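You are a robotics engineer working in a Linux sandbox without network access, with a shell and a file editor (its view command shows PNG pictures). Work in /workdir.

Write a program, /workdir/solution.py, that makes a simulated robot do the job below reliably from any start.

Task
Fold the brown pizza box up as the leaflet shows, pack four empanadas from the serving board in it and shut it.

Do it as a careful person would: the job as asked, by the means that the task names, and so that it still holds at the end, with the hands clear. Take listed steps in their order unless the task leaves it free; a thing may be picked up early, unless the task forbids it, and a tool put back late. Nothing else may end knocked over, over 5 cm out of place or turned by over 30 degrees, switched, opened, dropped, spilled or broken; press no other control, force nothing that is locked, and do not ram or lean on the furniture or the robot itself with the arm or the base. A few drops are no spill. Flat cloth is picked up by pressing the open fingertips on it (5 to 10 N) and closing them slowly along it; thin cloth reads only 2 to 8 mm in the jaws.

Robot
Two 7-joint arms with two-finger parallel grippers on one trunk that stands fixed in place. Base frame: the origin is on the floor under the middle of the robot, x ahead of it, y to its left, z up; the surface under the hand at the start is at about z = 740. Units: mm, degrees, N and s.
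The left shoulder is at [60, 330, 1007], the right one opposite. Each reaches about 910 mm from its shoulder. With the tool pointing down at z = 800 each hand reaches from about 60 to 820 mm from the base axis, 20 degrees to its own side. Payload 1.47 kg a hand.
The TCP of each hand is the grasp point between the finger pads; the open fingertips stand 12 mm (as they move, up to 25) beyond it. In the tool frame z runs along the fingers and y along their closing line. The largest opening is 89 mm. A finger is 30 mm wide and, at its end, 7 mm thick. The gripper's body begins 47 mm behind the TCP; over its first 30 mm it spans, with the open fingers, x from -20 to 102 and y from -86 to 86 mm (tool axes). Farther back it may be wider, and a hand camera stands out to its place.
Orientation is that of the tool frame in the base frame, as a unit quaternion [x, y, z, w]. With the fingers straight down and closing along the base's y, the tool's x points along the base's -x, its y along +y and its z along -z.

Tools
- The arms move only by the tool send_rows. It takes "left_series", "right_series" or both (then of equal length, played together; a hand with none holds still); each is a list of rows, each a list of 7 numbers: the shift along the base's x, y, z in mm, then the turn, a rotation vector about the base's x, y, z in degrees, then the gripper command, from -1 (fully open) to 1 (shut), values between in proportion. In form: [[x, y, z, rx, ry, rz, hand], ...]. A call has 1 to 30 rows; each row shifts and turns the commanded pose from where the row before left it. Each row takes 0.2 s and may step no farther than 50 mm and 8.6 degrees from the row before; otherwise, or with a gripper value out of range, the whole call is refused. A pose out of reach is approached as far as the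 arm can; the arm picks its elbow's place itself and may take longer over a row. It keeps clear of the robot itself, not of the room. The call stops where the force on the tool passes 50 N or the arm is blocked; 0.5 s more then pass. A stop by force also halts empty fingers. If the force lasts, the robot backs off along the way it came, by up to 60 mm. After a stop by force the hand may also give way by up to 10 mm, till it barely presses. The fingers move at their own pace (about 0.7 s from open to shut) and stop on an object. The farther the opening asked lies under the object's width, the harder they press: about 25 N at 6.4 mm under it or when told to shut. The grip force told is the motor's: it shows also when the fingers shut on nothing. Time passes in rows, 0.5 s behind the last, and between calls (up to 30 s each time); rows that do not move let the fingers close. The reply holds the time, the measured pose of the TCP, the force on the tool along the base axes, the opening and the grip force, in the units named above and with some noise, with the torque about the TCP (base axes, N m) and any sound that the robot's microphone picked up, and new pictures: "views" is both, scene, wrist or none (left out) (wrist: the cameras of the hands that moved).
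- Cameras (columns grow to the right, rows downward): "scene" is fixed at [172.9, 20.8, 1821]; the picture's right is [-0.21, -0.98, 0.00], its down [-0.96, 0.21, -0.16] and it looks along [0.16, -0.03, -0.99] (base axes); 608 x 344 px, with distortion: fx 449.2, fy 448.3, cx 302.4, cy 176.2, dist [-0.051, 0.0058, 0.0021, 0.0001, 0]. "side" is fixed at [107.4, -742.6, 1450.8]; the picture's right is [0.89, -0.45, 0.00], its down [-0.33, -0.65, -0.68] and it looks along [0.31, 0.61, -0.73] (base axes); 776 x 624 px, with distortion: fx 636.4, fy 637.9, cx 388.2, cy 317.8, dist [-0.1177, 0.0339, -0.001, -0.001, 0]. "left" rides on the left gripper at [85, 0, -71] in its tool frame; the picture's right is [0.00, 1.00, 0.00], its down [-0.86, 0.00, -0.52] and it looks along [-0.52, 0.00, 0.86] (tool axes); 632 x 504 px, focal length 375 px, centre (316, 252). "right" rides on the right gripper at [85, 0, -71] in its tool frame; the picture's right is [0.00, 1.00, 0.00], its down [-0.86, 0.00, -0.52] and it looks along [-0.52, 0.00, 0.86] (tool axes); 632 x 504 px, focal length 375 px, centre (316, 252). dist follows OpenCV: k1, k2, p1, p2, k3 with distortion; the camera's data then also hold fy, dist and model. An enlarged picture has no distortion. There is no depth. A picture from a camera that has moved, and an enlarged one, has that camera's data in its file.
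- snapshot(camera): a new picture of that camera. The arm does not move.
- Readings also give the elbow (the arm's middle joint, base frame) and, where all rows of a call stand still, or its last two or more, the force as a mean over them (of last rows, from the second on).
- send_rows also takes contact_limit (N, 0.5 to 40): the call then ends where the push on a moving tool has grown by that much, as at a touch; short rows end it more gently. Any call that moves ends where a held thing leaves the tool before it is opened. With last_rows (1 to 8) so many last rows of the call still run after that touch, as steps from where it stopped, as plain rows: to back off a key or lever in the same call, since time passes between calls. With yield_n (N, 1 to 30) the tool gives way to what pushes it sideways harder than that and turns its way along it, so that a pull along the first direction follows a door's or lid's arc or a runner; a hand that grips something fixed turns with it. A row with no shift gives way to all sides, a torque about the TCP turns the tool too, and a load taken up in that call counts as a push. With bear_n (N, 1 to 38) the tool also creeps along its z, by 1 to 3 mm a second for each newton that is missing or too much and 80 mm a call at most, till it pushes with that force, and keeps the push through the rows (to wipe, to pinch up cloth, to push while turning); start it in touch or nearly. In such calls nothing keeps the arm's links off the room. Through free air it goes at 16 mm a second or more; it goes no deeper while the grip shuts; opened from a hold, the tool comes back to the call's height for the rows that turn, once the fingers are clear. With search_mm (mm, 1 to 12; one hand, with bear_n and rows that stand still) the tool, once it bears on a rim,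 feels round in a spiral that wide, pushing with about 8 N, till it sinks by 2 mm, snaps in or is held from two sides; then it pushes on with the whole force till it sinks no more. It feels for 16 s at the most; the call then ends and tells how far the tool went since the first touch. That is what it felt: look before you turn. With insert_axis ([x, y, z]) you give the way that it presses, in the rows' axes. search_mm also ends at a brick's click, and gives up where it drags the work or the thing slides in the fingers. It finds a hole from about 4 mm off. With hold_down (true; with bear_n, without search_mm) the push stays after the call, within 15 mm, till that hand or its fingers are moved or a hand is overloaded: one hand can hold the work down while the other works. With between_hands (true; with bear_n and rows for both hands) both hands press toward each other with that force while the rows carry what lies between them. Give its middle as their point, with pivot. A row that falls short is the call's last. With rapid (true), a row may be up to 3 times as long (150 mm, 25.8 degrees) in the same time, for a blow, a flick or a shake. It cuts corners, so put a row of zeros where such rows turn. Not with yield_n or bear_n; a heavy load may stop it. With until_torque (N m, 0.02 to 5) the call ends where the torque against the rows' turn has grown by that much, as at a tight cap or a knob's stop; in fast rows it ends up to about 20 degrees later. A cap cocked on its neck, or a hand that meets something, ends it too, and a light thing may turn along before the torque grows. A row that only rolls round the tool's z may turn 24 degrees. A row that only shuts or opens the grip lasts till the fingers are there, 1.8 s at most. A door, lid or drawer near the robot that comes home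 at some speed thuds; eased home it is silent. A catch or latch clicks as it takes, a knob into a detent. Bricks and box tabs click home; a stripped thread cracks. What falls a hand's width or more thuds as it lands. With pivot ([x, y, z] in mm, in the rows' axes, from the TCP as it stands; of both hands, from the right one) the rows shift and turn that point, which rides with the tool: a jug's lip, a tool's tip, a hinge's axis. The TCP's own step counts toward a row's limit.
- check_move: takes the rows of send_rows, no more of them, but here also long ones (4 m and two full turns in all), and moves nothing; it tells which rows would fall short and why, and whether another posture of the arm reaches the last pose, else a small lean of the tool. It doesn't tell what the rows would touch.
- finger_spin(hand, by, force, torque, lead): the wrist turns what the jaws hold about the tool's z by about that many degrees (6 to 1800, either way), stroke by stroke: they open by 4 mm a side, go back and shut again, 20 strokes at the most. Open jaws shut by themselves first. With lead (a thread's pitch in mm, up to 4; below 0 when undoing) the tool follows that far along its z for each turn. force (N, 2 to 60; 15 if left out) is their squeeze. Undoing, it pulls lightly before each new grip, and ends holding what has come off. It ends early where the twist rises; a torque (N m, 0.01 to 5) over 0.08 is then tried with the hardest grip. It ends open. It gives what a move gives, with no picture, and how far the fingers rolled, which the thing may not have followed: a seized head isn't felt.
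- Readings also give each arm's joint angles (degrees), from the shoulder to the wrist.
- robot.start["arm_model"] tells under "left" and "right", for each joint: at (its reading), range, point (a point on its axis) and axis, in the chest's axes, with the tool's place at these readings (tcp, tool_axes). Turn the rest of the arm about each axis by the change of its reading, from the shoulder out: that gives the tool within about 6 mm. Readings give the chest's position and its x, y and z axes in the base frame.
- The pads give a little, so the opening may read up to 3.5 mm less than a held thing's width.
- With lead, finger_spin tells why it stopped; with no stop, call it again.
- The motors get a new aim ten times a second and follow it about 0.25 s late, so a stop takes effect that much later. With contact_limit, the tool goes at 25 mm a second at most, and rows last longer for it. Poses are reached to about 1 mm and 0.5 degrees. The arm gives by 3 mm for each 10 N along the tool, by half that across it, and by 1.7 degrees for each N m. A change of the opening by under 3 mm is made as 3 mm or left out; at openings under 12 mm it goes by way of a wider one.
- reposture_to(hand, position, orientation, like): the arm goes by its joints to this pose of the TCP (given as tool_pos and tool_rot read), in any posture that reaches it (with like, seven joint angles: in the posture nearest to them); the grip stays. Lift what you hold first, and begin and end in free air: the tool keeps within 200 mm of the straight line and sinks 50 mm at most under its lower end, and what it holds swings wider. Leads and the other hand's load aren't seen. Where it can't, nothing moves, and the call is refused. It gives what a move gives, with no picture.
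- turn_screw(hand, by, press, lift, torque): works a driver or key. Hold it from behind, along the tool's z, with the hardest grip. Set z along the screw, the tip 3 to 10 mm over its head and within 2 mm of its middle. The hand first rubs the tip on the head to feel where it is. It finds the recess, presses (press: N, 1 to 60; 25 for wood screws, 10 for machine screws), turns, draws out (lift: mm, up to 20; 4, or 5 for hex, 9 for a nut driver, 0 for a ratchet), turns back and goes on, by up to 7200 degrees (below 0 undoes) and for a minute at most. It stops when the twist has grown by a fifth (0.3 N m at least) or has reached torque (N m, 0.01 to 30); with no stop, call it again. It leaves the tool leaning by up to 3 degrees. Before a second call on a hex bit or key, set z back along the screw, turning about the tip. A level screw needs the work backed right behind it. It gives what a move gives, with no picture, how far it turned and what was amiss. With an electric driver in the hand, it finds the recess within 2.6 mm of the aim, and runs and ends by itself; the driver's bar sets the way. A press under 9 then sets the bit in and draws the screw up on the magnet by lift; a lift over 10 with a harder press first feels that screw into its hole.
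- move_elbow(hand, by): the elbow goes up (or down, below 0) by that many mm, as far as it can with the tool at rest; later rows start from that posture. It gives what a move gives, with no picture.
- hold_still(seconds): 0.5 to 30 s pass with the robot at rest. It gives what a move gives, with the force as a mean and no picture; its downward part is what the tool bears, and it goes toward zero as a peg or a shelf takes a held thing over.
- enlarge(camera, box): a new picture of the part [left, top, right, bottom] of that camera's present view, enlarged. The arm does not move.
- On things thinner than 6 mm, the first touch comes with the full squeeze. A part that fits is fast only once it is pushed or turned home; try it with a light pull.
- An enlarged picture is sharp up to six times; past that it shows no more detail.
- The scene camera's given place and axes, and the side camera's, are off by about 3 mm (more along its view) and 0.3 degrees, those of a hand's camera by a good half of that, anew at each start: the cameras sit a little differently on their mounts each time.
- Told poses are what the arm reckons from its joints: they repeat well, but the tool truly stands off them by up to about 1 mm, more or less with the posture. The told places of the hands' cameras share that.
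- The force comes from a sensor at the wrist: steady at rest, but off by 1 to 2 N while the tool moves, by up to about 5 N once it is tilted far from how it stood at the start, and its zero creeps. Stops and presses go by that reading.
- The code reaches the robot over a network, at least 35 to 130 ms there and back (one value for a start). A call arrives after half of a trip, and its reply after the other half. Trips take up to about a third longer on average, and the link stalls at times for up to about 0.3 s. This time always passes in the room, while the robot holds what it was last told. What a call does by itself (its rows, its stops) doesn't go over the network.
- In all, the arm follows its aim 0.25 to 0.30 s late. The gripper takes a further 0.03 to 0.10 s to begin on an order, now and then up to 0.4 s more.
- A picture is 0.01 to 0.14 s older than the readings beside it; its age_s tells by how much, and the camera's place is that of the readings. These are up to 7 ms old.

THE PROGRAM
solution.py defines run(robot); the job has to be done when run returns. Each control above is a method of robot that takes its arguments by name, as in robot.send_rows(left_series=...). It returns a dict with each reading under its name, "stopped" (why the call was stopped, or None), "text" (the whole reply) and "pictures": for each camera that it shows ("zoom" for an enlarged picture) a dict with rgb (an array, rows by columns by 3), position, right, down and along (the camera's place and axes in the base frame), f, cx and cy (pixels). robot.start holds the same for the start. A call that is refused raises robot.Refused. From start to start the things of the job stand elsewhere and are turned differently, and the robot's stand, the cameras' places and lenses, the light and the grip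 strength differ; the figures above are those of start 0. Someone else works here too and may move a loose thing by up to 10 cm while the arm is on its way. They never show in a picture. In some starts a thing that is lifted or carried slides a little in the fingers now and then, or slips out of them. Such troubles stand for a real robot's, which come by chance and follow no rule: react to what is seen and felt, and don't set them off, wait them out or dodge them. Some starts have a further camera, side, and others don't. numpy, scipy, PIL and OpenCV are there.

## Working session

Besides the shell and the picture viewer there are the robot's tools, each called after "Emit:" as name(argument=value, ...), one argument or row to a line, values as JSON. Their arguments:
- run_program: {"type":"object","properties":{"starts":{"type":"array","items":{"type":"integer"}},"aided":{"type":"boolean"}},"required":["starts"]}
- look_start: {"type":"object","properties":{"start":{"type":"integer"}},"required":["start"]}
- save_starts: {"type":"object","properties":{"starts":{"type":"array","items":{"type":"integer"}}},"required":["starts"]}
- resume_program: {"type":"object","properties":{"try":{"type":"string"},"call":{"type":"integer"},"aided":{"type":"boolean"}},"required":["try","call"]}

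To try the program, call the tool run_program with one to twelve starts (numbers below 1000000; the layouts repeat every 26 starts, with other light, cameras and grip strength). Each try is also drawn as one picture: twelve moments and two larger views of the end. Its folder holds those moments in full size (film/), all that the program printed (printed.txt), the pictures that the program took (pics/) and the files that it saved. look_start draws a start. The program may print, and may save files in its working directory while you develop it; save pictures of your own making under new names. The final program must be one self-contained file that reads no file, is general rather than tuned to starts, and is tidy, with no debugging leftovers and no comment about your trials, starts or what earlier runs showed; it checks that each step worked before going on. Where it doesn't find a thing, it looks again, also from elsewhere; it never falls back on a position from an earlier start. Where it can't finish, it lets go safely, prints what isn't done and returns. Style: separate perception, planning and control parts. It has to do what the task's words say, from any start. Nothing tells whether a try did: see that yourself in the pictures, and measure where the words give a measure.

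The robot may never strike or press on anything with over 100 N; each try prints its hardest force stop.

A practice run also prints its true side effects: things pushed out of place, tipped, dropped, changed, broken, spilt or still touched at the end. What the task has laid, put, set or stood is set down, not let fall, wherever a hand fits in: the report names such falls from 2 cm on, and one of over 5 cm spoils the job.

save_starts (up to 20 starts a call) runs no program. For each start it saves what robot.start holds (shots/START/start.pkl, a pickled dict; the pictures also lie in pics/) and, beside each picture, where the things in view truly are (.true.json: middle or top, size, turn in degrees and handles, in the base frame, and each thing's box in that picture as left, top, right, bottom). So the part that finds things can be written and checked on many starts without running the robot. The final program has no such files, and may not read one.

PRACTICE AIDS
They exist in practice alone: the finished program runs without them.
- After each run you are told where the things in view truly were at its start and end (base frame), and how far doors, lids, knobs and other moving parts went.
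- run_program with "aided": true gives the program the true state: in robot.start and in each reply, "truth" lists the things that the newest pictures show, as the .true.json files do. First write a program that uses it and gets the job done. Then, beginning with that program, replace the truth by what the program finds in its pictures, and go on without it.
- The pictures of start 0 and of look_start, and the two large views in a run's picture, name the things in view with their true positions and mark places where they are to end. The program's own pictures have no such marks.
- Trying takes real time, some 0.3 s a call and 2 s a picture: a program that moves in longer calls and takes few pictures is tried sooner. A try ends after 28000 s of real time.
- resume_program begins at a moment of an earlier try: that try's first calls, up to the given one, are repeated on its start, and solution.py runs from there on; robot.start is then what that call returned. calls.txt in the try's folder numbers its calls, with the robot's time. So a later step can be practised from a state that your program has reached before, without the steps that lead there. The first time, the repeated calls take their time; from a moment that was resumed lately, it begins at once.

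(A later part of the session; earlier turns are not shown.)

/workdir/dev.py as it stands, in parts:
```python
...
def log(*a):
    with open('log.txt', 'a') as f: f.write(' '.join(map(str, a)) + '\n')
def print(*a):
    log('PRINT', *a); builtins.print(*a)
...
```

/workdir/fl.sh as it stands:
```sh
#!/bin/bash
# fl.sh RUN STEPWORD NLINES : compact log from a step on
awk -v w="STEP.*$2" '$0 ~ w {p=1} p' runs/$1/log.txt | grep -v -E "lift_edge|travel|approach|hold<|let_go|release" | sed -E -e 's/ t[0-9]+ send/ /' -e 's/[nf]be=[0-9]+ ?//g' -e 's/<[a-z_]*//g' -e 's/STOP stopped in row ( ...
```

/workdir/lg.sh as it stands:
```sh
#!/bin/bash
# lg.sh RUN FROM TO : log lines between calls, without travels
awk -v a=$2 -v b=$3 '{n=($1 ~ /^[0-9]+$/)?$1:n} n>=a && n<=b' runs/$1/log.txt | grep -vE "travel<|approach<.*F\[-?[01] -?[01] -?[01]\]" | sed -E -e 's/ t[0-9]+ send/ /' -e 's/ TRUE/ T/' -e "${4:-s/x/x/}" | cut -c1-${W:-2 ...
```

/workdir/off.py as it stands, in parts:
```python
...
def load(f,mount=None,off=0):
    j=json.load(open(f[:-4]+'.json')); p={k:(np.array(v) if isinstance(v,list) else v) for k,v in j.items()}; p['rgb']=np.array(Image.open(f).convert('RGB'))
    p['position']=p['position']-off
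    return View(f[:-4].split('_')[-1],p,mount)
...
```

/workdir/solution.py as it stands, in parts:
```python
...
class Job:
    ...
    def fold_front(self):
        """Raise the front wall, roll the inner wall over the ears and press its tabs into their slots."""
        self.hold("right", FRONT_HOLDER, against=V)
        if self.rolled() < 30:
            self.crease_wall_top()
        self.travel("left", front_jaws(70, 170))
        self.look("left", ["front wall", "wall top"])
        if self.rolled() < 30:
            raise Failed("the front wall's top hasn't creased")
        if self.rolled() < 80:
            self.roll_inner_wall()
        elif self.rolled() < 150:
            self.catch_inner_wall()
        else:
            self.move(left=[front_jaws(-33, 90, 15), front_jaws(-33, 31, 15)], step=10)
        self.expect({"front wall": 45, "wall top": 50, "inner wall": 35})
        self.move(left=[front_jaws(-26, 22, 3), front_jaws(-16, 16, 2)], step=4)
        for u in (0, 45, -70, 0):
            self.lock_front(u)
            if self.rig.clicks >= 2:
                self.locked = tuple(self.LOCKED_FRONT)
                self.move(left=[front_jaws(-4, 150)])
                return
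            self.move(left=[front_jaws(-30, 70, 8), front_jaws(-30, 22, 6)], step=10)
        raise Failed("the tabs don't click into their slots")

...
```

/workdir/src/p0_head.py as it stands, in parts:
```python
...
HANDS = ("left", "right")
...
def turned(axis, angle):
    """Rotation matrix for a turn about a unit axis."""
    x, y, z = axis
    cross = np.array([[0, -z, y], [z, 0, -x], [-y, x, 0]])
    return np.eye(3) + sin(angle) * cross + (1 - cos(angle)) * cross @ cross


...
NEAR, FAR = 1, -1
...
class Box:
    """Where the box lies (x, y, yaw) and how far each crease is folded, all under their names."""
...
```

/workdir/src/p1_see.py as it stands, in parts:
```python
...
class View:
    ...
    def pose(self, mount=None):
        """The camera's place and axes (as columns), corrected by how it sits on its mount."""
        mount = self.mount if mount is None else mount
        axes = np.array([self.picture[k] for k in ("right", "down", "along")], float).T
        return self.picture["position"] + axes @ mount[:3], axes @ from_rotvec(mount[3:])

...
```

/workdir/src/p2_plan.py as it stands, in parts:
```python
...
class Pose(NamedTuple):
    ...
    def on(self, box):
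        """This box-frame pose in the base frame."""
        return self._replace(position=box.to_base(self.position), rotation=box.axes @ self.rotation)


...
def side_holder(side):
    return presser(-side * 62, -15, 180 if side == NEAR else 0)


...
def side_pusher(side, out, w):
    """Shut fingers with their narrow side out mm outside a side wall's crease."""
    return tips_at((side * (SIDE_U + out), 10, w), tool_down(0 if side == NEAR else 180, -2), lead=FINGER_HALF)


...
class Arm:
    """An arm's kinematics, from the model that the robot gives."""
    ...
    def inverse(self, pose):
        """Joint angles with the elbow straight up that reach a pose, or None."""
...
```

```bash
cd /workdir && for s in 24 7 2 10 0; do echo == $s; W=170 ./fl.sh 042_start$s locking 200 | awk '/STEP.*back wall/{exit} /roll_inner|catch_inner|lock_front|fold_front|PRINT|crease_wall/' | sed -e 's/roll_inner_wall/roll/; s/catch_inner_wall/catch/; s/lock_front/lock/; s/HOOK//' | awk '/top=8[0-9].*inner/||p{p=1; print}' | head -9; done; sed -n '/^def top_roller/,/^def lid_pusher/p;/def roll_inner_wall/,/def lock_front/p' runs/042_start24/solution.py; grep -n -A12 'self.roll_inner_wall()' runs/042_start24/solution.py
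```

```text
== 24
202 *8 roll |l [15 -75 54] F[0 2 3] o64.8 g1.4 ns=88 nfe=89 ffe=89 front=79 top=88 inner=8 
203 *7 roll |l [15 -69 43] F[1 3 9] o58.1 g3.2 ns=90 top=89 inner=21 
204 *4 roll |l [15 -66 36] F[-1 0 2] o38.3 g1.5 nfe=91 ffe=90 front=89 top=94 LEFT4
205 *1 roll |l [15 -66 32] F[-0 1 4] o38.3 front=90 top=97 inner=24 
206 *5 fold_front |l [14 -74 22] F[2 -6 12] o20.8 g7.8 top=98 inner=59 
207 *15 lock |l [14 -75 5] F[0 -2 2] o20.0 ns=89 nfe=90 front=89 top=80 inner=87 
208 *3 lock |l [14 -80 5] F[1 -3 3] o9.2 ns=88 front=90 top=71 inner=109 
209 *13 lock |l [15 -78 59] F[-0 0 -0] ns=89 top=78 inner=100 
210 *9 lock |l [15 -76 51] F[3 -5 15] nfe=91 front=91 top=82 inner=97 heard: click, click 
== 7
144 *24 crease_wall_top |l [15 -125 9] F[1 0 9] o16.3 g2.3 nfe=85 front=6 top=88 inner=11 
145 *12 crease_wall_top |l [16 -137 122] F[0 -0 0] o45.2 fs=81 front=22 top=42 
150 *4 roll |l [14 -170 53] F[0 0 1] 
151 *26 roll |l [14 -46 52] F[-0 -3 6] ns=87 nfe=99 ffe=103 front=91 top=77 inner=12 
152 *8 roll |l [14 -75 54] F[0 1 3] o65.0 g1.2 ns=88 nfe=88 ffe=88 front=78 top=90 inner=9 
153 *7 roll |l [14 -70 42] F[2 3 11] o58.5 g3.4 ns=90 nfe=89 ffe=89 top=86 inner=26 
154 *4 roll |l [14 -65 33] F[-0 -0 2] o38.8 g1.3 ns=89 nfe=90 ffe=90 front=88 top=89 inner=32 LEFT4
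155 *1 roll |l [14 -66 33] F[-1 1 4] o38.4 g1.4 nfe=89 ffe=89 top=90 
156 *5 fold_front |l [14 -74 21] F[2 -4 16] o20.5 g9.6 ns=90 nfe=90 ffe=90 front=90 top=97 inner=60 
== 2
171 *24 crease_wall_top |l [14 -125 11] F[2 -0 8] o16.0 g3.0 ffe=85 front=9 top=86 inner=11 
172 *12 crease_wall_top |l [15 -137 122] F[0 -0 -0] o45.1 fs=82 front=23 top=41 
177 *4 roll |l [15 -169 54] F[0 -0 -0] 
178 *26 roll |l [15 -47 55] F[2 -6 10] ns=85 nfe=108 ffe=102 front=91 top=69 inner=16 
179 *8 roll |l [15 -76 54] F[1 1 3] o64.5 ns=87 nfe=94 ffe=89 front=83 top=83 inner=10 
180 *7 roll |l [15 -71 41] F[1 1 7] o57.5 g2.8 ns=91 nfe=93 front=84 top=92 inner=18 
181 *4 roll |l [15 -66 36] F[1 -1 7] o39.9 g6.9 nfe=92 front=86 inner=28 
182 *5 fold_front |l [15 -73 23] F[0 -5 13] o20.4 g6.9 ns=90 nfe=91 ffe=90 front=90 top=98 inner=59 
183 *15 lock |l [15 -75 6] F[1 -3 1] o17.2 ns=88 nfe=90 front=89 top=75 inner=95 
== 10
237 *24 crease_wall_top |l [14 -124 13] F[1 1 9] o17.6 g2.7 ffe=86 front=12 top=84 inner=11 
238 *12 crease_wall_top |l [14 -136 122] F[0 -0 -0] o44.5 fs=87 front=26 top=41 
243 *4 roll |l [15 -167 56] F[0 0 0] 
244 *26 roll |l [15 -45 52] F[-0 -2 4] ns=88 nfe=98 ffe=95 front=91 top=80 inner=10 
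245 *8 roll |l [15 -74 54] F[0 2 4] o64.3 g1.5 nfe=88 ffe=89 front=77 top=90 inner=9 
246 *7 roll |l [15 -68 43] F[1 4 10] o58.9 g4.3 ns=90 nfe=89 top=89 inner=20 
247 *4 roll |l [15 -66 35] F[-1 -0 1] o38.1 g2.1 nfe=92 ffe=90 front=89 top=93 inner=25 LEFT4
248 *1 roll |l [15 -66 34] F[-1 0 4] o37.6 g1.2 nfe=91 top=95 
249 *5 fold_front |l [14 -74 24] F[2 -6 16] o20.3 g8.1 front=90 top=98 inner=57 
== 0
191 *24 crease_wall_top |l [15 -129 9] F[0 -1 4] o16.6 g1.2 front=5 top=86 inner=7 LEFT24
192 *1 crease_wall_top |l [15 -128 6] F[-0 -3 5] o17.0 front=2 top=92 
193 *12 crease_wall_top |l [15 -136 121] F[0 0 0] o44.8 fs=83 front=17 top=47 
198 *4 roll |l [15 -171 50] F[0 1 -0] 
199 *26 roll |l [15 -45 53] F[1 -0 4] ns=88 nfe=103 ffe=104 front=88 top=84 inner=7 
200 *8 roll |l [14 -78 53] F[1 -1 3] o64.8 g1.7 ns=87 nfe=86 ffe=86 front=38 top=76 inner=5 
201 *7 roll |l [14 -77 39] F[1 -6 9] o58.8 g5.4 front=34 top=110 inner=6 
202 *4 roll |l [14 -74 42] F[3 -21 28] o44.4 g14.9 ns=90 nfe=150 ffe=150 front=47 top=117 
203 *5 fold_front |l [14 -73 19] F[-0 -1 6] o17.8 ns=77 nfe=136 ffe=136 front=31 top=157 inner=7 
def top_roller(wall, top):
    """Shut fingers that touch the inner wall's outer face near its end."""
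    out, w = top_crease(wall)
    angle = wall + top
    over = max(0.0, -cos(angle))
    radius = 38 + 5 * over ** 2
    out += max(radius * cos(angle), 52 * cos(angle)) + 8.5 - 1.5 * over
    return front_jaws(out, w + radius * sin(angle) + 1.5 * over)


def lid_pusher(out, w):
    def roll_inner_wall(self):
        """Push the front wall upright and the inner wall over the ears, then fold it down with a fingertip."""
        wall, top = self.box["front wall"], self.rolled()
        start = top_roller(wall, top).moved(-12 * V)
        self.move(left=[start.moved(60 * W), start])
        self.expect({"front wall": 45, "wall top": 50, "inner wall": 40})
        self.move(left=[top_roller(wall + (89 - wall) * s, top + (92 - top) * s ** 2) for s in np.linspace(0, 1, 26)])
        self.move(left=[front_jaws(-36, 52, 28).slow(8)])
        self.move(left=[front_jaws(-36, 40, 28), front_jaws(-35, 35, 22)], step=3)
        self.move(left=[front_jaws(-33, 31, 5).slow(4)])

    def catch_inner_wall(self):
        """With both its creases soft already: push the front wall up with one finger, the other above the inner wall."""
        wall = self.box["front wall"]
        self.move(left=[top_catcher(wall, 45).moved([0, -12, 90]), top_catcher(wall, 45).moved(-12 * V)], step=20)
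        self.move(left=[top_catcher(wall + (88 - wall) * s, 45 - 20 * s) for s in np.linspace(0, 1, 12)])
        self.move(left=[top_catcher(88, 25, 42).slow(3), front_jaws(-33, 31, 4).slow(10)])

    def lock_front(self, u):
1335:            self.roll_inner_wall()
1336-        elif self.rolled() < 150:
1337-            self.catch_inner_wall()
1338-        else:
1339-            self.move(left=[front_jaws(-33, 90, 15), front_jaws(-33, 31, 15)], step=10)
1340-        self.move(left=[front_jaws(-26, 22, 3), front_jaws(-16, 16, 2)], step=4)
1341-        for u in (0, 45, -70, 0):
1342-            self.lock_front(u)
1343-            if self.rig.clicks >= 2:
1344-                self.locked = tuple(self.LOCKED_FRONT)
1345-                self.move(left=[front_jaws(-4, 150)])
1346-                return
1347-            self.move(left=[front_jaws(-30, 70, 8), front_jaws(-30, 22, 6)], step=10)
```

```bash
cd /workdir && for s in 0 18 12 17 24 13; do echo == $s; awk '/STEP.*locking/{exit} /STEP/{printf "\n%s ", $4 $5} {for(i=1;i<=NF;i++){ if($i=="||")t=1; if(($i ~ /^[nf]s=/) && (t||$1 ~ /^[0-9]+$/ && $2 ~ /^t/) && last[substr($i,1,2)]!=$i){printf "%s ", $i; last[substr($i,1,2)]=$i}} t=0}' runs/045_start$s/log.txt | tr '\n' '|'; echo; done
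```

```text
== 0
|farside fs=51 fs=133 fs=144 fs=151 fs=160 fs=82 |nearside ns=8 ns=61 ns=131 ns=145 ns=156 ns=161 ns=82 |backears |frontears ns=84 ns=83 fs=83 
== 18
|farside fs=52 fs=133 fs=140 fs=149 fs=160 fs=161 fs=84 |nearside ns=56 ns=132 ns=146 ns=157 ns=161 ns=82 |backears |frontears ns=84 fs=87 fs=86 
== 12
|farside fs=2 fs=54 fs=130 fs=137 fs=146 fs=153 fs=161 fs=83 |nearside ns=6 ns=5 ns=61 ns=131 ns=144 ns=155 ns=161 ns=82 |backears ns=81 ns=79 fs=82 |frontears ns=83 fs=86 fs=84 
== 17
|farside fs=52 fs=133 fs=143 fs=150 fs=160 fs=161 fs=82 |nearside ns=54 ns=132 ns=145 ns=157 ns=161 ns=79 |backears ns=81 ns=78 fs=84 fs=82 |frontears ns=79 ns=83 fs=85 
== 24
|farside fs=52 fs=132 fs=138 fs=148 fs=155 fs=161 fs=82 |nearside ns=60 ns=138 ns=146 ns=156 ns=161 ns=82 |backears ns=81 fs=83 fs=82 |frontears ns=82 fs=84 fs=85 
== 13
|farside fs=5 fs=7 fs=6 fs=7 fs=60 fs=131 fs=142 fs=148 fs=158 fs=161 fs=82 |nearside ns=7 ns=56 ns=132 ns=146 ns=158 ns=161 ns=82 |backears fs=83 |frontears ns=83 ns=84 fs=85 
```

```bash
cd /workdir && W=200 ./lg.sh 045_start25 1 110 | cut -c1-190 | head -70; grep -n -B8 "isn't as expected" runs/045_start17/log.txt | cut -c1-220
```

```text
  4 survey box(387.6 -224.8 193.3)  T(389.0 -224.0 193.0) || 
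  SLIDE to 330.0 -230.0 180.0
  7 look box(387.1 -220.8 193.1)  T(389.0 -224.0 193.0) || 
  12 look box(388.8 -226.2 193.4)  T(389.0 -224.0 193.0) || 
15 *6 slide<place<HOOK |l [-1 -137 4] F[0 -6 12] o0.0 |r [1 199 3] F[4 -2 13] o0.0 
16 *17 slide<place<HOOK |l [30 -140 4] F[-2 1 11] o0.0 |r [124 181 3] F[-7 0 13] o0.0 
17 *9 slide<place<HOOK |l [7 -134 132] F[-0 0 -0] o0.0 |r [27 201 132] F[-0 -0 -0] o0.0 
  23 survey box(333.0 -233.2 183.1)  T(335.0 -233.0 183.0) || 
  25 look box(334.1 -236.0 183.3)  T(335.0 -233.0 183.0) || 
  27 look box(335.0 -237.0 183.2)  T(335.0 -233.0 183.0) || 
  29 look box(335.5 -232.6 183.3)  T(335.0 -233.0 183.0) || 
  31 look box(334.0 -236.5 183.3)  T(335.0 -233.0 183.0) || 
  33 look box(333.6 -230.9 183.0)  T(335.0 -233.0 183.0) || 
  35 look box(334.9 -230.2 183.1)  T(335.0 -233.0 183.0) || 
  37 look box(335.3 -231.2 182.9)  T(335.0 -233.0 183.0) || 
  39 look box(333.3 -230.4 182.9)  T(335.0 -233.0 183.0) || 
  39 calib box(333.3 -230.4 182.9)  T(335.0 -233.0 183.0) || 
  mounts {'left': '[0.75 0.98 2.84 0.11 0.11 -0.17]', 'right': '[-0.53 1.11 2.42 0.11 -0.07 0.19]'} [0.05 1.52 0.00]
  41 look box(334.3 -232.4 183.1)  T(335.0 -233.0 183.0) || 
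44 *9 hold<fold_side<HOOK |l [61 -15 3] F[1 -3 20] o89.2 
45 *7 hold<fold_side<HOOK |l [61 -15 3] F[4 -7 30] o89.2 
  48 look box(334.1 -232.6 183.0) fs=2 T(335.0 -233.0 183.0) || 
49 *4 lift_edge<fold_side<HOOK |r [-192 10 4] F[-0 0 -0] o0.0 
50 *13 lift_edge<fold_side<HOOK |r [-186 10 1] F[-8 -1 0] o0.0 
51 *2 lift_edge<fold_side<HOOK |r [-186 10 1] F[-14 -0 2] o0.0 
52 *12 lift_edge<fold_side<HOOK |r [-168 11 39] F[-11 3 6] o0.0 fs=51 
53 *15 fold_side<HOOK |r [-93 11 38] F[-2 -0 2] o0.0 fs=133 
54 *5 fold_side<HOOK |r [-81 11 22] F[0 0 -0] o0.0 fs=73 
55 *3 fold_side<HOOK |r [-76 11 14] F[0 -0 -0] o0.0 
56 *21 fold_side<HOOK |r [-161 11 45] F[0 0 -0] o0.0 fs=57 
57 *3 fold_side<HOOK |r [-170 11 150] F[-0 0 -0] o0.0 
58 *7 release<fold_side<HOOK |l [67 -32 127] F[0 0 -1] o88.8 
  63 survey box(334.8 -234.0 182.9) fs=58 T(335.0 -234.0 183.0) || fs=57
PRINT Trouble with folding the far side up: the pictures don't show it done
  67 survey box(334.7 -234.0 182.9) fs=58 T(335.0 -234.0 183.0) || fs=57
  69 look box(333.9 -233.3 182.9) fs=60 T(335.0 -234.0 183.0) || fs=57
72 *9 hold<fold_side<HOOK |l [62 -15 3] F[0 -2 20] o89.2 
73 *7 hold<fold_side<HOOK |l [62 -15 3] F[4 -7 30] o89.2 
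  76 look box(333.5 -233.3 182.8) fs=56 T(335.0 -234.0 183.0) || fs=57
77 *4 lift_edge<fold_side<HOOK |r [-192 10 4] F[-0 0 -0] o0.0 
78 *23 fold_side<HOOK |r [-92 10 38] F[-1 -1 3] o0.0 fs=132 
79 *5 fold_side<HOOK |r [-81 10 23] F[-0 -0 0] o0.0 fs=76 
80 *3 fold_side<HOOK |r [-76 10 15] F[-0 -0 -0] o0.0 
81 *21 fold_side<HOOK |r [-161 11 45] F[0 -0 -0] o0.0 fs=60 
82 *3 fold_side<HOOK |r [-171 10 151] F[0 0 -0] o0.0 
83 *7 release<fold_side<HOOK |l [67 -31 128] F[-0 -0 -0] o88.8 
  88 survey box(335.0 -234.1 183.0) fs=61 T(335.0 -234.0 183.0) || fs=60
PRINT Trouble with folding the far side up: the pictures don't show it done
  92 survey box(335.0 -234.1 183.0) fs=61 T(335.0 -234.0 183.0) || fs=60
  94 look box(334.5 -233.8 183.0) fs=63 T(335.0 -234.0 183.0) || fs=60
97 *9 hold<fold_side<HOOK |l [62 -15 3] F[0 -2 20] o89.2 
98 *7 hold<fold_side<HOOK |l [62 -15 3] F[4 -6 30] o89.2 
  101 look box(333.6 -233.6 182.9) fs=60 T(335.0 -235.0 183.0) || fs=60
102 *4 lift_edge<fold_side<HOOK |r [-192 10 4] F[-0 -0 0] o0.0 
103 *23 fold_side<HOOK |r [-92 9 37] F[-1 0 2] o0.0 fs=134 
104 *5 fold_side<HOOK |r [-81 10 22] F[-0 -0 -0] o0.0 fs=78 
105 *3 fold_side<HOOK |r [-75 10 14] F[-0 -0 -0] o0.0 
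106 *21 fold_side<HOOK |r [-160 10 45] F[0 -0 -0] o0.0 fs=62 
107 *3 fold_side<HOOK |r [-170 9 150] F[0 -0 -0] o0.0 
108 *7 release<fold_side<HOOK |l [67 -31 128] F[-0 0 0] o88.8 
140-137 t280 send*13 lift_edge<crease_wall_top< |l [-0 -197 0] F[0 -9 1] o0.0 
141-138 t281 send*2 lift_edge<crease_wall_top< |l [-0 -197 0] F[0 -15 3] o0.0 
142-139 t284 send*13 lift_edge<crease_wall_top< |l [-1 -152 82] F[1 -5 3] o0.0 front=44 top=13 inner=12 
143-140 t286 send*6 crease_wall_top<fold_front |l [0 -112 83] F[-0 -2 0] o0.0 nfe=87 front=74 top=9 inner=8 
144-141 t290 send*17 crease_wall_top<fold_front |l [1 -201 132] F[0 -0 -0] o0.0 fs=85 front=34 
145-142 t291 send*1 travel<crease_wall_top<fol |l [1 -201 133] F[0 0 -0] o50.0 
146-143 t294 repo travel<crease_wall_top<fol |l [15 -167 150] F[0 0 -0] o50.0 
147-  144 look box(427.7 -83.6 180.4) ns=85 fs=86 nfe=88 ffe=87 nbe=86 fbe=87 front=33 TRUE(429.0 -84.0 180.0) || ns=83 fs=85 ffe=89 nbe=85 fbe=85 front=34
148:PRINT Trouble with folding and locking the front wall: the box isn't as expected
```

```bash
cd /workdir && for s in 0 18 12 17 24 13; do echo == $s; grep -E "\*[0-9]+ fold_side<" runs/045_start$s/log.txt | sed -E 's/ t[0-9]+ send/ /; s/fold_side<HOOK \|r//; s/ o0.0//; s/[nf][fb]e=-?[0-9]+ ?//g' | awk '/\*21|\*20|\*22|\*3 .* 1[45][0-9]\]/{next} {printf "%s | ", $0} /\*15/{} END{print ""}' | sed -E 's/[0-9]+ \*15/\n&/g' | cut -c1-330; done; grep -c . runs/045_start17/log.txt; cat t6.py | head -30
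```

```text
== 0

54 *15  [-92 10 38] F[-1 0 2] fs=133  | 55 *5  [-86 11 31] F[-3 1 13] fs=144  | 56 *3  [-82 10 25] F[-2 1 17] fs=151  | 57 *2  [-79 10 18] F[-4 0 14] fs=160  | 107 *14  [91 9 38] F[-0 -1 4] ns=131  | 108 *4  [83 9 30] F[4 0 15] ns=145  | 109 *3  [79 9 22] F[0 -2 13] ns=156  | 110 *2  [77 9 18] F[2 -1 18] ns=161  | 
== 18

55 *15  [-93 10 38] F[-2 0 2] fs=133  | 56 *5  [-88 10 33] F[1 -0 11] fs=140  | 57 *3  [-84 10 27] F[-3 0 17] fs=149  | 58 *2  [-80 10 19] F[-3 1 14] fs=160  | 59 *2  [-80 10 18] F[-1 0 20] fs=161  | 
90 *15  [91 9 38] F[-0 0 4] ns=132  | 91 *4  [84 10 29] F[4 0 16] ns=146  | 92 *3  [79 9 21] F[-0 -1 12] ns=157  | 93 *2  [77 10 18] F[2 0 19] ns=161  | 
== 12

53 *15  [-94 10 39] F[-1 -1 2] fs=130  | 54 *5  [-89 9 34] F[2 -2 11] fs=137  | 55 *3  [-84 10 29] F[2 -3 17] fs=146  | 56 *2  [-81 9 24] F[1 -1 19] fs=153  | 57 *2  [-79 9 18] F[4 -1 19] fs=161  | 91 *14  [92 10 38] F[1 0 3] ns=131  | 92 *4  [85 10 30] F[4 0 14] ns=144  | 93 *3  [80 10 23] F[2 1 13] ns=155  | 94 *2  [78 10 18] 
== 17

53 *15  [-93 10 37] F[-2 -0 2] fs=133  | 54 *5  [-87 10 31] F[-5 0 11] fs=143  | 55 *3  [-83 10 26] F[-4 1 16] fs=150  | 56 *2  [-80 10 19] F[-4 -1 14] fs=160  | 57 *2  [-79 10 18] F[-4 1 19] fs=161  | 80 *14  [90 10 38] F[0 -0 4] ns=132  | 81 *4  [83 10 30] F[4 1 14] ns=145  | 82 *3  [78 10 21] F[0 -0 12] ns=157  | 83 *2  [77 1
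== 24

53 *15  [-92 10 38] F[-1 -0 2] fs=132  | 54 *5  [-88 10 34] F[1 -3 8] fs=138  | 55 *3  [-83 10 28] F[-3 -0 16] fs=148  | 56 *2  [-80 10 23] F[0 -3 14] fs=155  | 57 *2  [-78 10 18] F[1 -0 18] fs=161  | 82 *13  [96 9 36] F[7 -1 2] ns=138  | 83 *4  [84 9 29] F[6 1 14] ns=146  | 84 *3  [79 9 22] F[2 -1 12] ns=156  | 85 *2  [78 9 18]
== 13

83 *15  [-92 10 37] F[-1 -0 3] fs=131  | 84 *5  [-86 10 30] F[-2 -1 10] fs=142  | 85 *3  [-83 10 26] F[1 -1 19] fs=148  | 86 *2  [-79 10 19] F[5 -3 14] fs=158  | 87 *2  [-78 10 16] F[2 1 22] fs=161  | 
116 *15  [93 8 37] F[2 -1 3] ns=132  | 117 *4  [85 8 29] F[6 -1 15] ns=146  | 118 *3  [80 8 20] F[1 -1 11] ns=158  | 119 *2  [79 8 17] F[6 -0 19] ns=161  | 
397
from off import *
ims=[]
for a in sys.argv[1:]:
    run,n=a.split(':'); l=[l for l in looks(run) if l[0]==int(n)][0]
    for f in l[4]:
        h=f[:-4].split('_')[-1]; v=load(f,l[3].get(h),l[5].get(h,0)); b=Box(l[2]); fit=track_box([v],b,())
        print(f,'sup %.2f'%fit.support(),{k:(int(fit.agreeing[k]),int(fit.against[k])) for k in PANELS if fit.against[k]>2},np.round(v.light[0],2),v.light[1])
        c=np.zeros_like(v.picture['rgb']); c[v.table]=(40,60,200); c[v.card]=(200,150,80); c[v.wood]=(200,0,0); c[v.paper]=255; c[v.pastry>0.5]=(255,255,0)
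        ims+=[overlay(v,b),c]
sheet(ims,2 if len(ims)<=4 else 4,w=None if len(ims)<=4 else 400)
```

```bash
cd /workdir && cat src/p1_see.py
```

```text
# ----------------------------------------------------------------------------------------------
# Perception
# ----------------------------------------------------------------------------------------------

class View:
    """One picture, with its camera and its pixels sorted by colour relative to the blue table."""

    MOUNT_SPREAD = np.array([1.7, 1.7, 3.0, 0.17, 0.17, 0.17])

    def __init__(self, camera, picture, mount=None, light=None):
        """light is the table's tint and brightness; if left out, the table must fill much of the picture."""
        self.camera, self.picture = camera, picture
        self.mount = self.usual_mount = np.zeros(6) if mount is None else mount
        self.mount_spread = self.MOUNT_SPREAD * (1.0 if mount is None else 0.25)
        self.height, self.width = picture["rgb"].shape[:2]
        sharp = picture["rgb"].astype(np.float32) + 4
        soft = cv2.GaussianBlur(sharp, (0, 0), 1.1)
        chroma = np.log(soft[..., ::2] / soft[..., 1:2])
        level = soft.mean(2)
        self.light = tint, lit = light or self.table_light(chroma, level)
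        red, blu = np.moveaxis(chroma - tint, 2, 0)
        warmth, hue = (red - blu) / 0.78, red + blu
        self.table = (warmth < 0.33) & (np.abs(hue) < 0.16) & (level > 0.42 * lit)
        self.card = (warmth > 0.76) & (warmth < 1.5) & (np.abs(hue + 0.08) < 0.14) & (level > 0.4 * lit)
        self.wood = (warmth > 0.85) & (hue > 0.08)
        self.paper = (np.abs(warmth - 0.55) < 0.22) & (np.abs(hue) < 0.12) & (level > 1.15 * lit)
        self.pastry = np.clip((warmth - 1.12) / 0.2, 0, 1) * np.clip((level / lit - 0.3) / 0.6, 0, 1) * (hue < 0.08)
        self.brownness = sharp[..., 0] - sharp[..., 2] * math.exp(tint[0] - tint[1] + 0.4)
        self.evidence = cv2.resize(self.card.astype(np.float32) - self.table, None, fx=0.25, fy=0.25,
                                   interpolation=cv2.INTER_AREA)

    def table_light(self, chroma, level):
        """The tint (log red and blue over green) and brightness of the table, the bluest thing in the work area."""
        pixels = self.project(table_grid(5, xs=(380, 720), ys=(-520, 420)))
        chroma, level = self.sample(chroma, pixels), self.sample(level, pixels)
        chroma, level = chroma[level > 45], level[level > 45]
        if len(level) < 200:
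            raise Failed(f"the {self.camera} camera doesn't show the table")
        blueness = chroma[:, 1] - chroma[:, 0]
        blue = blueness >= np.percentile(blueness, 85)
        for _ in range(3):
            tint = np.median(chroma[blue], 0)
            blue = np.linalg.norm(chroma - tint, axis=1) < 0.08
        return tint, np.percentile(level[blue], 35)

    def pose(self, mount=None):
        """The camera's place and axes (as columns), corrected by how it sits on its mount."""
        mount = self.mount if mount is None else mount
        axes = np.array([self.picture[k] for k in ("right", "down", "along")], float).T
        return self.picture["position"] + axes @ mount[:3], axes @ from_rotvec(mount[3:])

    def project(self, points, mount=None):
        """Pixel (column, row) of base-frame points."""
        position, axes = self.pose(mount)
        local = (points - position) @ axes
        x, y = np.moveaxis(local[..., :2] / np.maximum(local[..., 2:], 10.0), -1, 0)
        p = self.picture
        if "dist" in p:
            k1, k2, p1, p2, k3 = p["dist"]
            r2 = np.minimum(x * x + y * y, 1.2)
            gain = 1 + r2 * (k1 + r2 * (k2 + r2 * k3))
            x, y = (x * gain + 2 * p1 * x * y + p2 * (r2 + 2 * x * x),
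                    y * gain + 2 * p2 * x * y + p1 * (r2 + 2 * y * y))
        return np.stack([p["cx"] + p["f"] * x, p["cy"] + p.get("fy", p["f"]) * y], -1) - 0.5

    def sample(self, layer, pixels):
        """A layer's values at pixels (rows by columns by 2); zero outside the picture."""
        return cv2.remap(np.asarray(layer, np.float32), pixels.astype(np.float32), None, cv2.INTER_LINEAR)

    def silhouette(self, box, scale=1.0):
        """Mask of the box in this picture, and the middle of each panel in it."""
        pixels = self.project(box.faces(CORNER_PANEL, CORNERS))
        mask = np.zeros((round(self.height * scale), round(self.width * scale)), np.uint8)
        fixed = np.round(np.clip((pixels + 0.5) * scale - 0.5, -5000, 5000) * 16).astype(np.int32)
        middles = []
        for index in range(len(PANELS)):
            own = CORNER_PANEL == index
            cv2.fillConvexPoly(mask, cv2.convexHull(fixed[:, own].reshape(-1, 2)), 1, shift=4)
            middles.append(pixels[:, own].mean((0, 1)))
        return mask, np.array(middles)


class Edges:
    """The box's outline in one view, matched to the nearest steps from card to table within reach."""

    def __init__(self, view, box, reach):
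        mask, middles = view.silhouette(box)
        both = view.project(box.faces(RIM_PANEL, RIM))
        way = view.project(box.place(RIM_PANEL, RIM + RIM_WAY)) - both.mean(0)
        normal = way[:, ::-1] * [1, -1] / np.maximum(np.linalg.norm(way, axis=1, keepdims=True), 1e-6)
        normal *= np.sign(((both.mean(0) - middles[RIM_PANEL]) * normal).sum(1))[:, None]
        upper = ((both[1] - both[0]) * normal).sum(1) > 0
        pixel = np.where(upper[:, None], both[1], both[0])

        def along(layer, offsets):
            return view.sample(layer, pixel[:, None] + normal[:, None] * np.array(offsets)[:, None])

        bare = along(mask, [2.5, 4, 6]).max(1) < 0.3
        bare &= (np.abs(pixel - [view.width / 2, view.height / 2]) < [view.width / 2 - 6, view.height / 2 - 6]).all(1)
        offsets = np.arange(-reach - 4, reach + 5)
        card, table = along(view.card, offsets) > 0.5, along(view.table, offsets) > 0.5
        brown = along(view.brownness, offsets)
        step = np.where(card[:, 1:-7] & table[:, 7:-1] & table[:, 8:], brown[:, 3:-5] - brown[:, 5:-3], 0)
        best = np.argmax(step / (1 + (offsets[4:-4] / reach) ** 2), 1)
        rows = np.arange(len(pixel))
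        found = bare & (step[rows, best] > 4)
        profile = brown[rows[:, None], best[:, None] + np.arange(1, 8)]
        inner, outer = profile[:, :2].mean(1), profile[:, -2:].mean(1)
        share = np.clip((profile[:, 1:-1] - outer[:, None]) / np.maximum(inner - outer, 1)[:, None], 0, 1)
        miss = offsets[4:-4][best] + share.sum(1) - 2.5

        plain = (card | table)[:, [reach + 1, reach + 7]].all(1)
        plain &= table[:, reach + 1] | (along(view.table, range(3, 100, 3)).sum(1) > 2.5)
        self.view = view
        self.panel, self.normal = RIM_PANEL[found], normal[found]
        self.flat = RIM[found] + np.where(upper[found], CARD / 2, -CARD / 2)[:, None] * W
        self.target = pixel[found] + normal[found] * miss[found, None]
        agrees = found & (np.abs(miss) < 2.0)
        self.agreeing = np.bincount(RIM_PANEL[agrees], minlength=len(PANELS))
        self.against = np.bincount(RIM_PANEL[bare & plain & ~agrees], minlength=len(PANELS))

    def errors(self, box, mount=None):
        return ((self.view.project(box.place(self.panel, self.flat), mount) - self.target) * self.normal).sum(1)


class Fit:
    """The box fitted to pictures, with how well its outline is borne out by them.

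    spread gives the uncertainty of each value that is to be fitted. How the cameras sit on
    their mounts is fitted too.
    """

    PIXEL_NOISE = 1.2

    def __init__(self, views, guess, spread):
        names = list(spread)
        cameras = {view.camera: view for view in views}
        prior = np.concatenate([[guess[name] for name in names], *(v.usual_mount for v in cameras.values())])
        scale = np.concatenate([[spread[name] for name in names], *(v.mount_spread for v in cameras.values())])

        def unpack(state):
            values = prior + state * scale
            return (guess.changed(dict(zip(names, values))),
                    dict(zip(cameras, values[len(names):].reshape(-1, 6))))

        def residuals(state):
            box, mounts = unpack(state)
            errors = np.concatenate([e.errors(box, mounts[e.view.camera]) for e in edges])
            return np.r_[errors / np.sqrt(1 + np.abs(errors)) / self.PIXEL_NOISE, state]

        state = np.zeros(len(prior))
        for reach in (14, 8, 4, 3):
            edges = [Edges(view, unpack(state)[0], reach) for view in views]
            result = least_squares(residuals, state, method="lm", xtol=1e-4, ftol=1e-4)
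            state = result.x
            box, self.mounts = unpack(state)
            for view in views:
                view.mount = self.mounts[view.camera]
        self.box = box.changed({name: max(box[name], 0.0) for name in names if name in PANELS and "ear" not in name.split()})
        self.spread = dict(zip(names, scale * np.sqrt(np.diag(np.linalg.inv(result.jac.T @ result.jac)))))
        edges = [Edges(view, self.box, 3) for view in views]
        self.agreeing = dict(zip(PANELS, sum(e.agreeing for e in edges)))
        self.against = dict(zip(PANELS, sum(e.against for e in edges)))

    def support(self, names=PANELS):
        """Share of these panels' visible outline that lies where the fit has it."""
        agreeing, against = (sum(count[name] for name in names) for count in (self.agreeing, self.against))
        return agreeing / (agreeing + against + 1)

    def contradicted(self):
        return self.support() < 0.7 and sum(self.against.values()) > 12

    def sure(self):
        return self.support() > 0.7 and max(self.spread["x"], self.spread["y"], 5 * self.spread["yaw"]) < 2.5


def overlap(views, box):
    """How much card, less how much bare table, the box would cover in the pictures."""
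    return sum(float((view.evidence * view.silhouette(box, 0.25)[0]).sum()) for view in views)


def climb(views, box, steps):
    """Shift and fold the box, by ever smaller steps, to where it covers the card best."""
    best = overlap(views, box)
    for share in (1, 0.5, 0.25, 0.12):
        for _ in range(8):
            before = best
            for name, step in steps.items():
                for sign in (1, -1):
                    trial = box.changed({name: box[name] + sign * share * step})
                    score = overlap(views, trial)
                    if score > best + 2:
                        box, best = trial, score
                        break
            if best == before:
                break
    return box


POSE_STEPS = {"x": 30, "y": 30, "yaw": 10}


def track_box(views, guess, locked, unsure=()):
    """Fit the box starting from where it was. The creases in unsure may be far from their guesses."""
    spread = {"x": 4, "y": 4, "yaw": 1.5}
    spread.update({name: 3 for name in PANELS if abs(guess[name]) > 3 and name not in locked})
    unsure = [name for name in unsure if name not in locked]
    spread.update(dict.fromkeys(unsure, 8))
    steps = dict.fromkeys(unsure, 30)
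    fit = Fit(views, guess, spread)
    fit = Fit(views, climb(views, fit.box, steps), spread) if unsure else fit
    if fit.support() < 0.85:
        wide = Fit(views, climb(views, climb(views, guess, POSE_STEPS), {**POSE_STEPS, **steps}), spread)
        if wide.sure() and wide.support() > fit.support() + 0.05:
            return wide
    return fit


def find_box(views, shape):
    """Fit a box that is folded like shape, wherever on the table it lies."""
    grid = table_grid(10)
    card = sum(view.sample(view.card, view.project(grid)) for view in views) > 0.5
    card = cv2.morphologyEx(card.astype(np.uint8), cv2.MORPH_OPEN, np.ones((5, 5), np.uint8))
    if not card.any():
        return Fit(views, shape, POSE_STEPS)
    middle = grid[largest_patch(card)].mean(0)
    local_middle = shape.to_local(shape.place(RIM_PANEL, RIM).mean(0))
    fits = []
    for yaw in range(0, 360, 30):
        x, y, _ = middle - turned(W, yaw) @ local_middle
        guess = climb(views, shape.changed({"x": x, "y": y, "yaw": yaw}), POSE_STEPS)
        fits.append(Fit(views, guess, {"x": 10, "y": 10, "yaw": 4}))
    return max(fits, key=lambda fit: sum(fit.agreeing.values()))


GRID_X, GRID_Y = (160, 920), (-760, 640)


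def table_grid(cell, z=TABLE_Z, xs=GRID_X, ys=GRID_Y):
    x, y = np.meshgrid(np.arange(*xs, cell), np.arange(*ys, cell), indexing="ij")
    return np.stack([x, y, np.full(x.shape, z)], -1)


def largest_patch(mask):
    count, labels, stats, _ = cv2.connectedComponentsWithStats(mask.astype(np.uint8))
    return labels == 1 + np.argmax(stats[1:, cv2.CC_STAT_AREA]) if count > 1 else mask.astype(bool)


class Room:
    """What stands round the box: the table's edges, the serving board and the sloping leaflet."""

    CELL = 4
    BOARD_HEIGHT, LEAFLET_SLOPE, LEAFLET_HEIGHT = 42, 55, 270

    def __init__(self, views, box):
        grid = table_grid(self.CELL)
        pixels = [view.project(grid) for view in views]

        def seen(layer):
            mask = sum(view.sample(layer(view), p) for view, p in zip(views, pixels)) > 0.5
            return cv2.morphologyEx(mask.astype(np.uint8), cv2.MORPH_OPEN, np.ones((4, 4), np.uint8)) > 0

        def distance(mask):
            return cv2.distanceTransform((~mask).astype(np.uint8), cv2.DIST_L2, 5) * self.CELL

        table, own = seen(lambda v: v.table), seen(lambda v: v.silhouette(box)[0])
        table &= largest_patch(distance(table | own) <= 2 * self.CELL)
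        table[:int(np.median(table.argmax(0)[table.any(0)]))] = False
        top = np.zeros(table.shape, np.uint8)
        cv2.fillConvexPoly(top, cv2.convexHull(np.argwhere(table)[:, ::-1].astype(np.int32)), 1)
        top = top > 0
        self.inset = distance(~np.pad(top, 1))[1:-1, 1:-1] - distance(top)
        leaflet = largest_patch(seen(lambda v: v.paper) & top)
        self.foot = self.leaflet_foot(grid[leaflet][:, :2]) if leaflet.sum() * self.CELL ** 2 > 5000 else None
        things = seen(lambda v: v.wood | (v.pastry > 0.5)) & (self.inset > 12) & ~own & (distance(leaflet) > 20)
        self.board = grid[largest_patch(things)].mean(0) if things.any() else None
        self.gap = distance(things) - self.CELL

    @staticmethod
    def leaflet_foot(points):
        """The leaflet's front edge: its direction away from the robot, its offset, and where it ends."""
        def hugging(angle):
            depth = points @ [cos(angle), sin(angle)]
            return (depth < np.percentile(depth, 0.5) + 15).sum()

        angle = max(range(-40, 41), key=hugging)
        back, across = np.array([cos(angle), sin(angle)]), np.array([-sin(angle), cos(angle)])
        offset = np.percentile(points @ back, 0.5) - 3
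        ends = np.percentile(points[points @ back < offset + 120] @ across, [0, 100])
        return back, offset, across, ends

    def read(self, layer, points):
        cells = np.round((points[..., :2] - [GRID_X[0], GRID_Y[0]]) / self.CELL).astype(int)
        inside = np.clip(cells, 0, np.array(layer.shape) - 1)
        return layer[inside[..., 0], inside[..., 1]]

    def leaflet_clearance(self, points):
        if self.foot is None:
            return np.full(points.shape[:-1], 1000.0)
        back, offset, across, ends = self.foot
        height = points[..., 2] - TABLE_Z
        slope = (offset - points[..., :2] @ back) * sin(self.LEAFLET_SLOPE) + height * cos(self.LEAFLET_SLOPE)
        beside = np.abs(points[..., :2] @ across - ends.mean()) - np.ptp(ends) / 2 - 15
        return np.maximum.reduce([slope, beside, height - self.LEAFLET_HEIGHT])

    def clearance(self, points):
        """How far base-frame points are from the board, what lies on it, and the leaflet."""
        low = np.maximum(self.read(self.gap, points), points[..., 2] - TABLE_Z - self.BOARD_HEIGHT)
        return np.minimum(low, self.leaflet_clearance(points))


EMPANADA = np.array([(0, -24), (35, -22), (48, -19), (53, -10), (48, 3), (38, 13), (22, 20),
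                     (0, 24), (-22, 20), (-38, 13), (-48, 3), (-53, -10), (-48, -19), (-35, -22)], float)


class Empanada(NamedTuple):
    """Its middle on the surface that bears it, the direction of its length, and how well it matched."""
    foot: np.ndarray
    yaw: float
    score: float


def empanada_template(yaw, cell):
    """Weights that average an empanada's area and subtract the average of a band round it."""
    half = int(64 / cell)
    fine = np.zeros((4 * (2 * half + 1),) * 2, np.uint8)
    outline = (EMPANADA @ turned(W, yaw)[:2, :2].T / cell + half + 0.5) * 4 - 0.5
    cv2.fillConvexPoly(fine, np.round(outline[:, ::-1] * 16).astype(np.int32), 1, shift=4)
    band = (cv2.distanceTransform(1 - fine, cv2.DIST_L2, 5) < 4 * 8 / cell) & (fine == 0)
    inner, outer = (cv2.resize(m.astype(np.float32), None, fx=0.25, fy=0.25, interpolation=cv2.INTER_AREA)
                    for m in (fine, band))
    return inner / inner.sum() - outer / outer.sum()


def find_empanadas(view, z, cell=3.0, xs=GRID_X, ys=GRID_Y):
    """The empanadas in a picture, best first, taking them to lie on a surface at height z."""
    grid = table_grid(cell, z + 9, xs, ys)
    pastry = view.sample(view.pastry, view.project(grid))
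    yaws = np.arange(0, 360, 6)
    scores = np.array([cv2.filter2D(pastry, -1, empanada_template(yaw, cell), borderType=cv2.BORDER_CONSTANT)
                       for yaw in yaws])
    best = scores.max(0)
    found = []
    while best.max() > 0.42:
        i, j = np.unravel_index(np.argmax(best), best.shape)
        k = np.argmax(scores[:, i, j])
        before, peak, after = scores[[k - 1, k, (k + 1) % len(yaws)], i, j]
        yaw = yaws[k] + 3 * (after - before) / max(2 * peak - before - after, 1e-6)
        found.append(Empanada(grid[i, j] - 9 * W, float(yaw), float(peak)))
        local = (grid - grid[i, j]) @ turned(W, yaw)
        best[np.hypot(local[..., 0] / 85, local[..., 1] / 34) < 1] = 0
    return found


class Eyes:
    """Takes pictures, and keeps what has been learnt about each camera."""

    def __init__(self, robot, offsets):
        self.robot, self.offsets = robot, offsets
        self.mounts, self.lights = {}, {}

    def look(self, camera, overview=False):
        """A new view. The light is judged from overviews alone, since close views may show no table."""
        picture = self.robot.snapshot(camera=camera)["pictures"][camera]
        picture = {**picture, "position": picture["position"] - self.offsets.get(camera, np.zeros(3))}
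        view = View(camera, picture, self.mounts.get(camera), None if overview else self.lights.get(camera))
        self.lights[camera] = view.light
        return view
```

```bash
cd /workdir && sed -n '50,58p;78,82p' runs/045_start25/calls.txt; sed -n '53,58p' runs/045_start0/calls.txt; grep -E "^(4[5-9]|5[0-6]) " runs/045_start25/log.txt | cut -c1-200; ls runs/045_start25/film; python3 t6.py 045_start17:144
```

```text
50 93.9 s send_rows
51 95.0 s send_rows
52 98.0 s send_rows
53 101.7 s send_rows
54 105.2 s send_rows
55 106.5 s send_rows
56 111.3 s send_rows
57 112.8 s send_rows
58 114.9 s send_rows
78 153.6 s send_rows
79 157.0 s send_rows
80 158.3 s send_rows
81 163.2 s send_rows
82 164.5 s send_rows
53 92.3 s send_rows
54 96.0 s send_rows
55 97.7 s send_rows
56 98.9 s send_rows
57 100.0 s send_rows
58 104.8 s send_rows
45 t85 send*7 hold<fold_side<HOOK |l [61 -15 3] F[4 -7 30] o89.2 
46 t86 send*1 travel<lift_edge<fold_side |r [-60 106 422] F[-0 -0 -0] o0.0 
47 t89 repo travel<lift_edge<fold_side |r [-192 10 131] F[0 -0 -0] o0.0 
49 t91 send*4 lift_edge<fold_side<HOOK |r [-192 10 4] F[-0 0 -0] o0.0 
50 t94 send*13 lift_edge<fold_side<HOOK |r [-186 10 1] F[-8 -1 0] o0.0 
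51 t95 send*2 lift_edge<fold_side<HOOK |r [-186 10 1] F[-14 -0 2] o0.0 
52 t98 send*12 lift_edge<fold_side<HOOK |r [-168 11 39] F[-11 3 6] o0.0 fs=51 
53 t102 send*15 fold_side<HOOK |r [-93 11 38] F[-2 -0 2] o0.0 fs=133 
54 t105 send*5 fold_side<HOOK |r [-81 11 22] F[0 0 -0] o0.0 fs=73 
55 t106 send*3 fold_side<HOOK |r [-76 11 14] F[0 -0 -0] o0.0 
56 t111 send*21 fold_side<HOOK |r [-161 11 45] F[0 0 -0] o0.0 fs=57 
00_0s.png
01_18s.png
02_37s.png
03_57s.png
04_75s.png
05_94s.png
06_120s.png
07_142s.png
08_172s.png
09_205s.png
10_242s.png
11_281s.png
runs/045_start17/pics/176_left.png sup 0.70 {'inner wall': (32, 7), 'near side': (0, 6)} [-0.18  0.16] 95.29804
```

```bash
cd /workdir && cat off.py | head -20; cat > t11.py <<'E'
from off import *
import glob,re,pickle
st=pickle.load(open('shots/0/start.pkl','rb'))
arms={h:Arm(st,h) for h in HANDS}
print(np.round(arms['right'].points), np.round(arms['right'].tcp))
def chain(a,pose):
    q=a.inverse(pose)
    if q is None: return None
    rot,shift,pts=np.eye(3),np.zeros(3),[]
    for p,ax,an in zip(a.points,a.axes,q-a.at):
        pts.append(rot@p+shift); t=turned(ax,an); rot,shift=rot@t,shift+rot@(p-t@p)
    return np.array(pts+[pose.position])
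def seg(c): return [np.linspace(c[i],c[i+1],15) for i in range(len(c)-1)]
def dist(box,side):
    r=chain(arms['right'],side_pusher(side,-60,11).on(box)); l=chain(arms['left'],side_holder(side).on(box))
    if r is None or l is None: return 'none'
    D=np.array([[np.linalg.norm(a[:,None]-b[None],axis=2).min() for b in seg(l)] for a in seg(r)])
    return 'forearm-left %.0f  right-leftforearm %.0f  hands %.0f'%(D[2:5].min(),D[:,2:5].min(),D[5:,5:].min())
for f in sorted(glob.glob('runs/04[25]_start*/log.txt')):
    T={int(l.split()[0]):float(l.split()[1]) for l in open(f.replace('log','calls')) if l.split() and l.split()[0].isdigit()}
    box=None; side=FAR; seen=set(); ex={}
    for l in open(f):
        if l.startswith('STEP'): side=FAR if 'far side' in l else NEAR if 'near side' in l else None
        m=re.search(r'box\(([-\d.]+) ([-\d.]+) ([-\d.]+)\)',l)
        if m: box=Box(dict(zip(('x','y','yaw'),map(float,m.groups()))))
        m=re.match(r'(\d+) t\d+ send\*(\d+) fold_side',l)
        if m and side:
            n,k=int(m.group(1)),int(m.group(2)); e=T[n]-T[n-1]-0.2*k-0.6
            ex[side]=(max(e,ex.get(side,(0,))[0]),box)
    for s,(e,b) in ex.items(): print(f[5:17],s,'%.1f'%e,np.round([b['x'],b['y'],b['yaw']]),dist(b,s))
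E
python3 t11.py
```

```text
import sys,pickle,glob,json,re
exec(''.join(open(f).read() for f in sorted(glob.glob('src/p*.py'))))
from PIL import Image
def pics(run):
    d=glob.glob('runs/%s*'%run)[0] if '_' not in run else 'runs/'+run
    return d,[f for f in sorted(glob.glob(d+'/pics/*.png')) if not f.split('/')[-1].startswith('000')]
def load(f,mount=None,off=0):
    j=json.load(open(f[:-4]+'.json')); p={k:(np.array(v) if isinstance(v,list) else v) for k,v in j.items()}; p['rgb']=np.array(Image.open(f).convert('RGB'))
    p['position']=p['position']-off
    return View(f[:-4].split('_')[-1],p,mount)
def overlay(v,box):
    im=v.picture['rgb'].copy(); P=v.project(box.faces(CORNER_PANEL,CORNERS))[1]
    for i in range(len(PANELS)): cv2.polylines(im,[np.round(P[CORNER_PANEL==i]*8).astype(np.int32)],True,(0,255,0),1,cv2.LINE_AA,3)
    return im
def sheet(ims,cols,out='my/m.png',w=None):
    if w: ims=[cv2.resize(i,(w,int(w*504/632)),interpolation=cv2.INTER_AREA) for i in ims]
    ims=ims+[ims[0]*0]*(-len(ims)%cols); Image.fromarray(np.vstack([np.hstack(ims[i:i+cols]) for i in range(0,len(ims),cols)])).save(out)
def looks(run):
    """(call, tag, values, mounts, [picture files])"""
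    d,F=pics(run); calls=[l.split() for l in open(d+'/calls.txt')]; snaps=[int(c[0]) for c in calls if c[-1]=='snapshot']; at=dict(zip(snaps[len(snaps)-len(F):],F))
[[  60. -330. 1007.]
 [  60. -330. 1007.]
 [  97. -324. 1297.]
 [ 142. -298. 1291.]
 [ 444. -122. 1252.]
 [ 444. -122. 1252.]
 [ 509.  -83. 1155.]] [ 509.  -83. 1005.]
042_start0/l -1 0.1 [ 383. -130.  172.] forearm-left 146  right-leftforearm 172  hands 128
042_start0/l 1 0.1 [412. -67. 190.] forearm-left 194  right-leftforearm 143  hands 125
042_start10/ -1 0.9 [ 379. -212.  186.] forearm-left 121  right-leftforearm 135  hands 117
042_start10/ 1 1.0 [ 458. -199.  180.] forearm-left 184  right-leftforearm 139  hands 123
042_start2/l -1 0.8 [369. -90. 178.] forearm-left 146  right-leftforearm 172  hands 128
042_start2/l 1 0.0 [372. -92. 178.] forearm-left 187  right-leftforearm 136  hands 121
042_start24/ -1 0.3 [ 523. -125.  178.] forearm-left 134  right-leftforearm 152  hands 124
042_start24/ 1 0.0 [ 526. -126.  178.] forearm-left 168  right-leftforearm 127  hands 116
042_start25/ -1 0.9 [ 336. -233.  184.] forearm-left 121  right-leftforearm 137  hands 118
042_start7/l -1 0.8 [381. -17. 195.] forearm-left 135  right-leftforearm 157  hands 124
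042_start7/l 1 0.0 [384. -18. 194.] forearm-left 197  right-leftforearm 145  hands 126
045_start0/l -1 0.9 [ 383. -130.  172.] forearm-left 146  right-leftforearm 172  hands 128
045_start0/l 1 0.2 [414. -68. 191.] forearm-left 194  right-leftforearm 144  hands 125
045_start12/ -1 0.7 [ 478. -131.  193.] forearm-left 121  right-leftforearm 135  hands 118
045_start12/ 1 0.3 [ 486. -132.  193.] forearm-left 190  right-leftforearm 146  hands 126
045_start13/ -1 0.3 [ 409. -161.  174.] forearm-left 139  right-leftforearm 162  hands 126
045_start13/ 1 0.1 [ 415. -164.  175.] forearm-left 182  right-leftforearm 134  hands 120
045_start17/ -1 0.9 [424. -81. 181.] forearm-left 140  right-leftforearm 164  hands 126
045_start17/ 1 0.1 [427. -82. 181.] forearm-left 182  right-leftforearm 134  hands 120
045_start18/ -1 0.9 [ 448. -116.  188.] forearm-left 129  right-leftforearm 147  hands 122
045_start18/ 1 0.1 [ 454. -118.  188.] forearm-left 189  right-leftforearm 142  hands 125
045_start24/ -1 0.4 [ 524. -123.  179.] forearm-left 134  right-leftforearm 152  hands 124
045_start24/ 1 0.0 [ 527. -126.  178.] forearm-left 168  right-leftforearm 127  hands 116
045_start25/ -1 1.9 [ 334. -234.  183.] forearm-left 122  right-leftforearm 138  hands 118
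```

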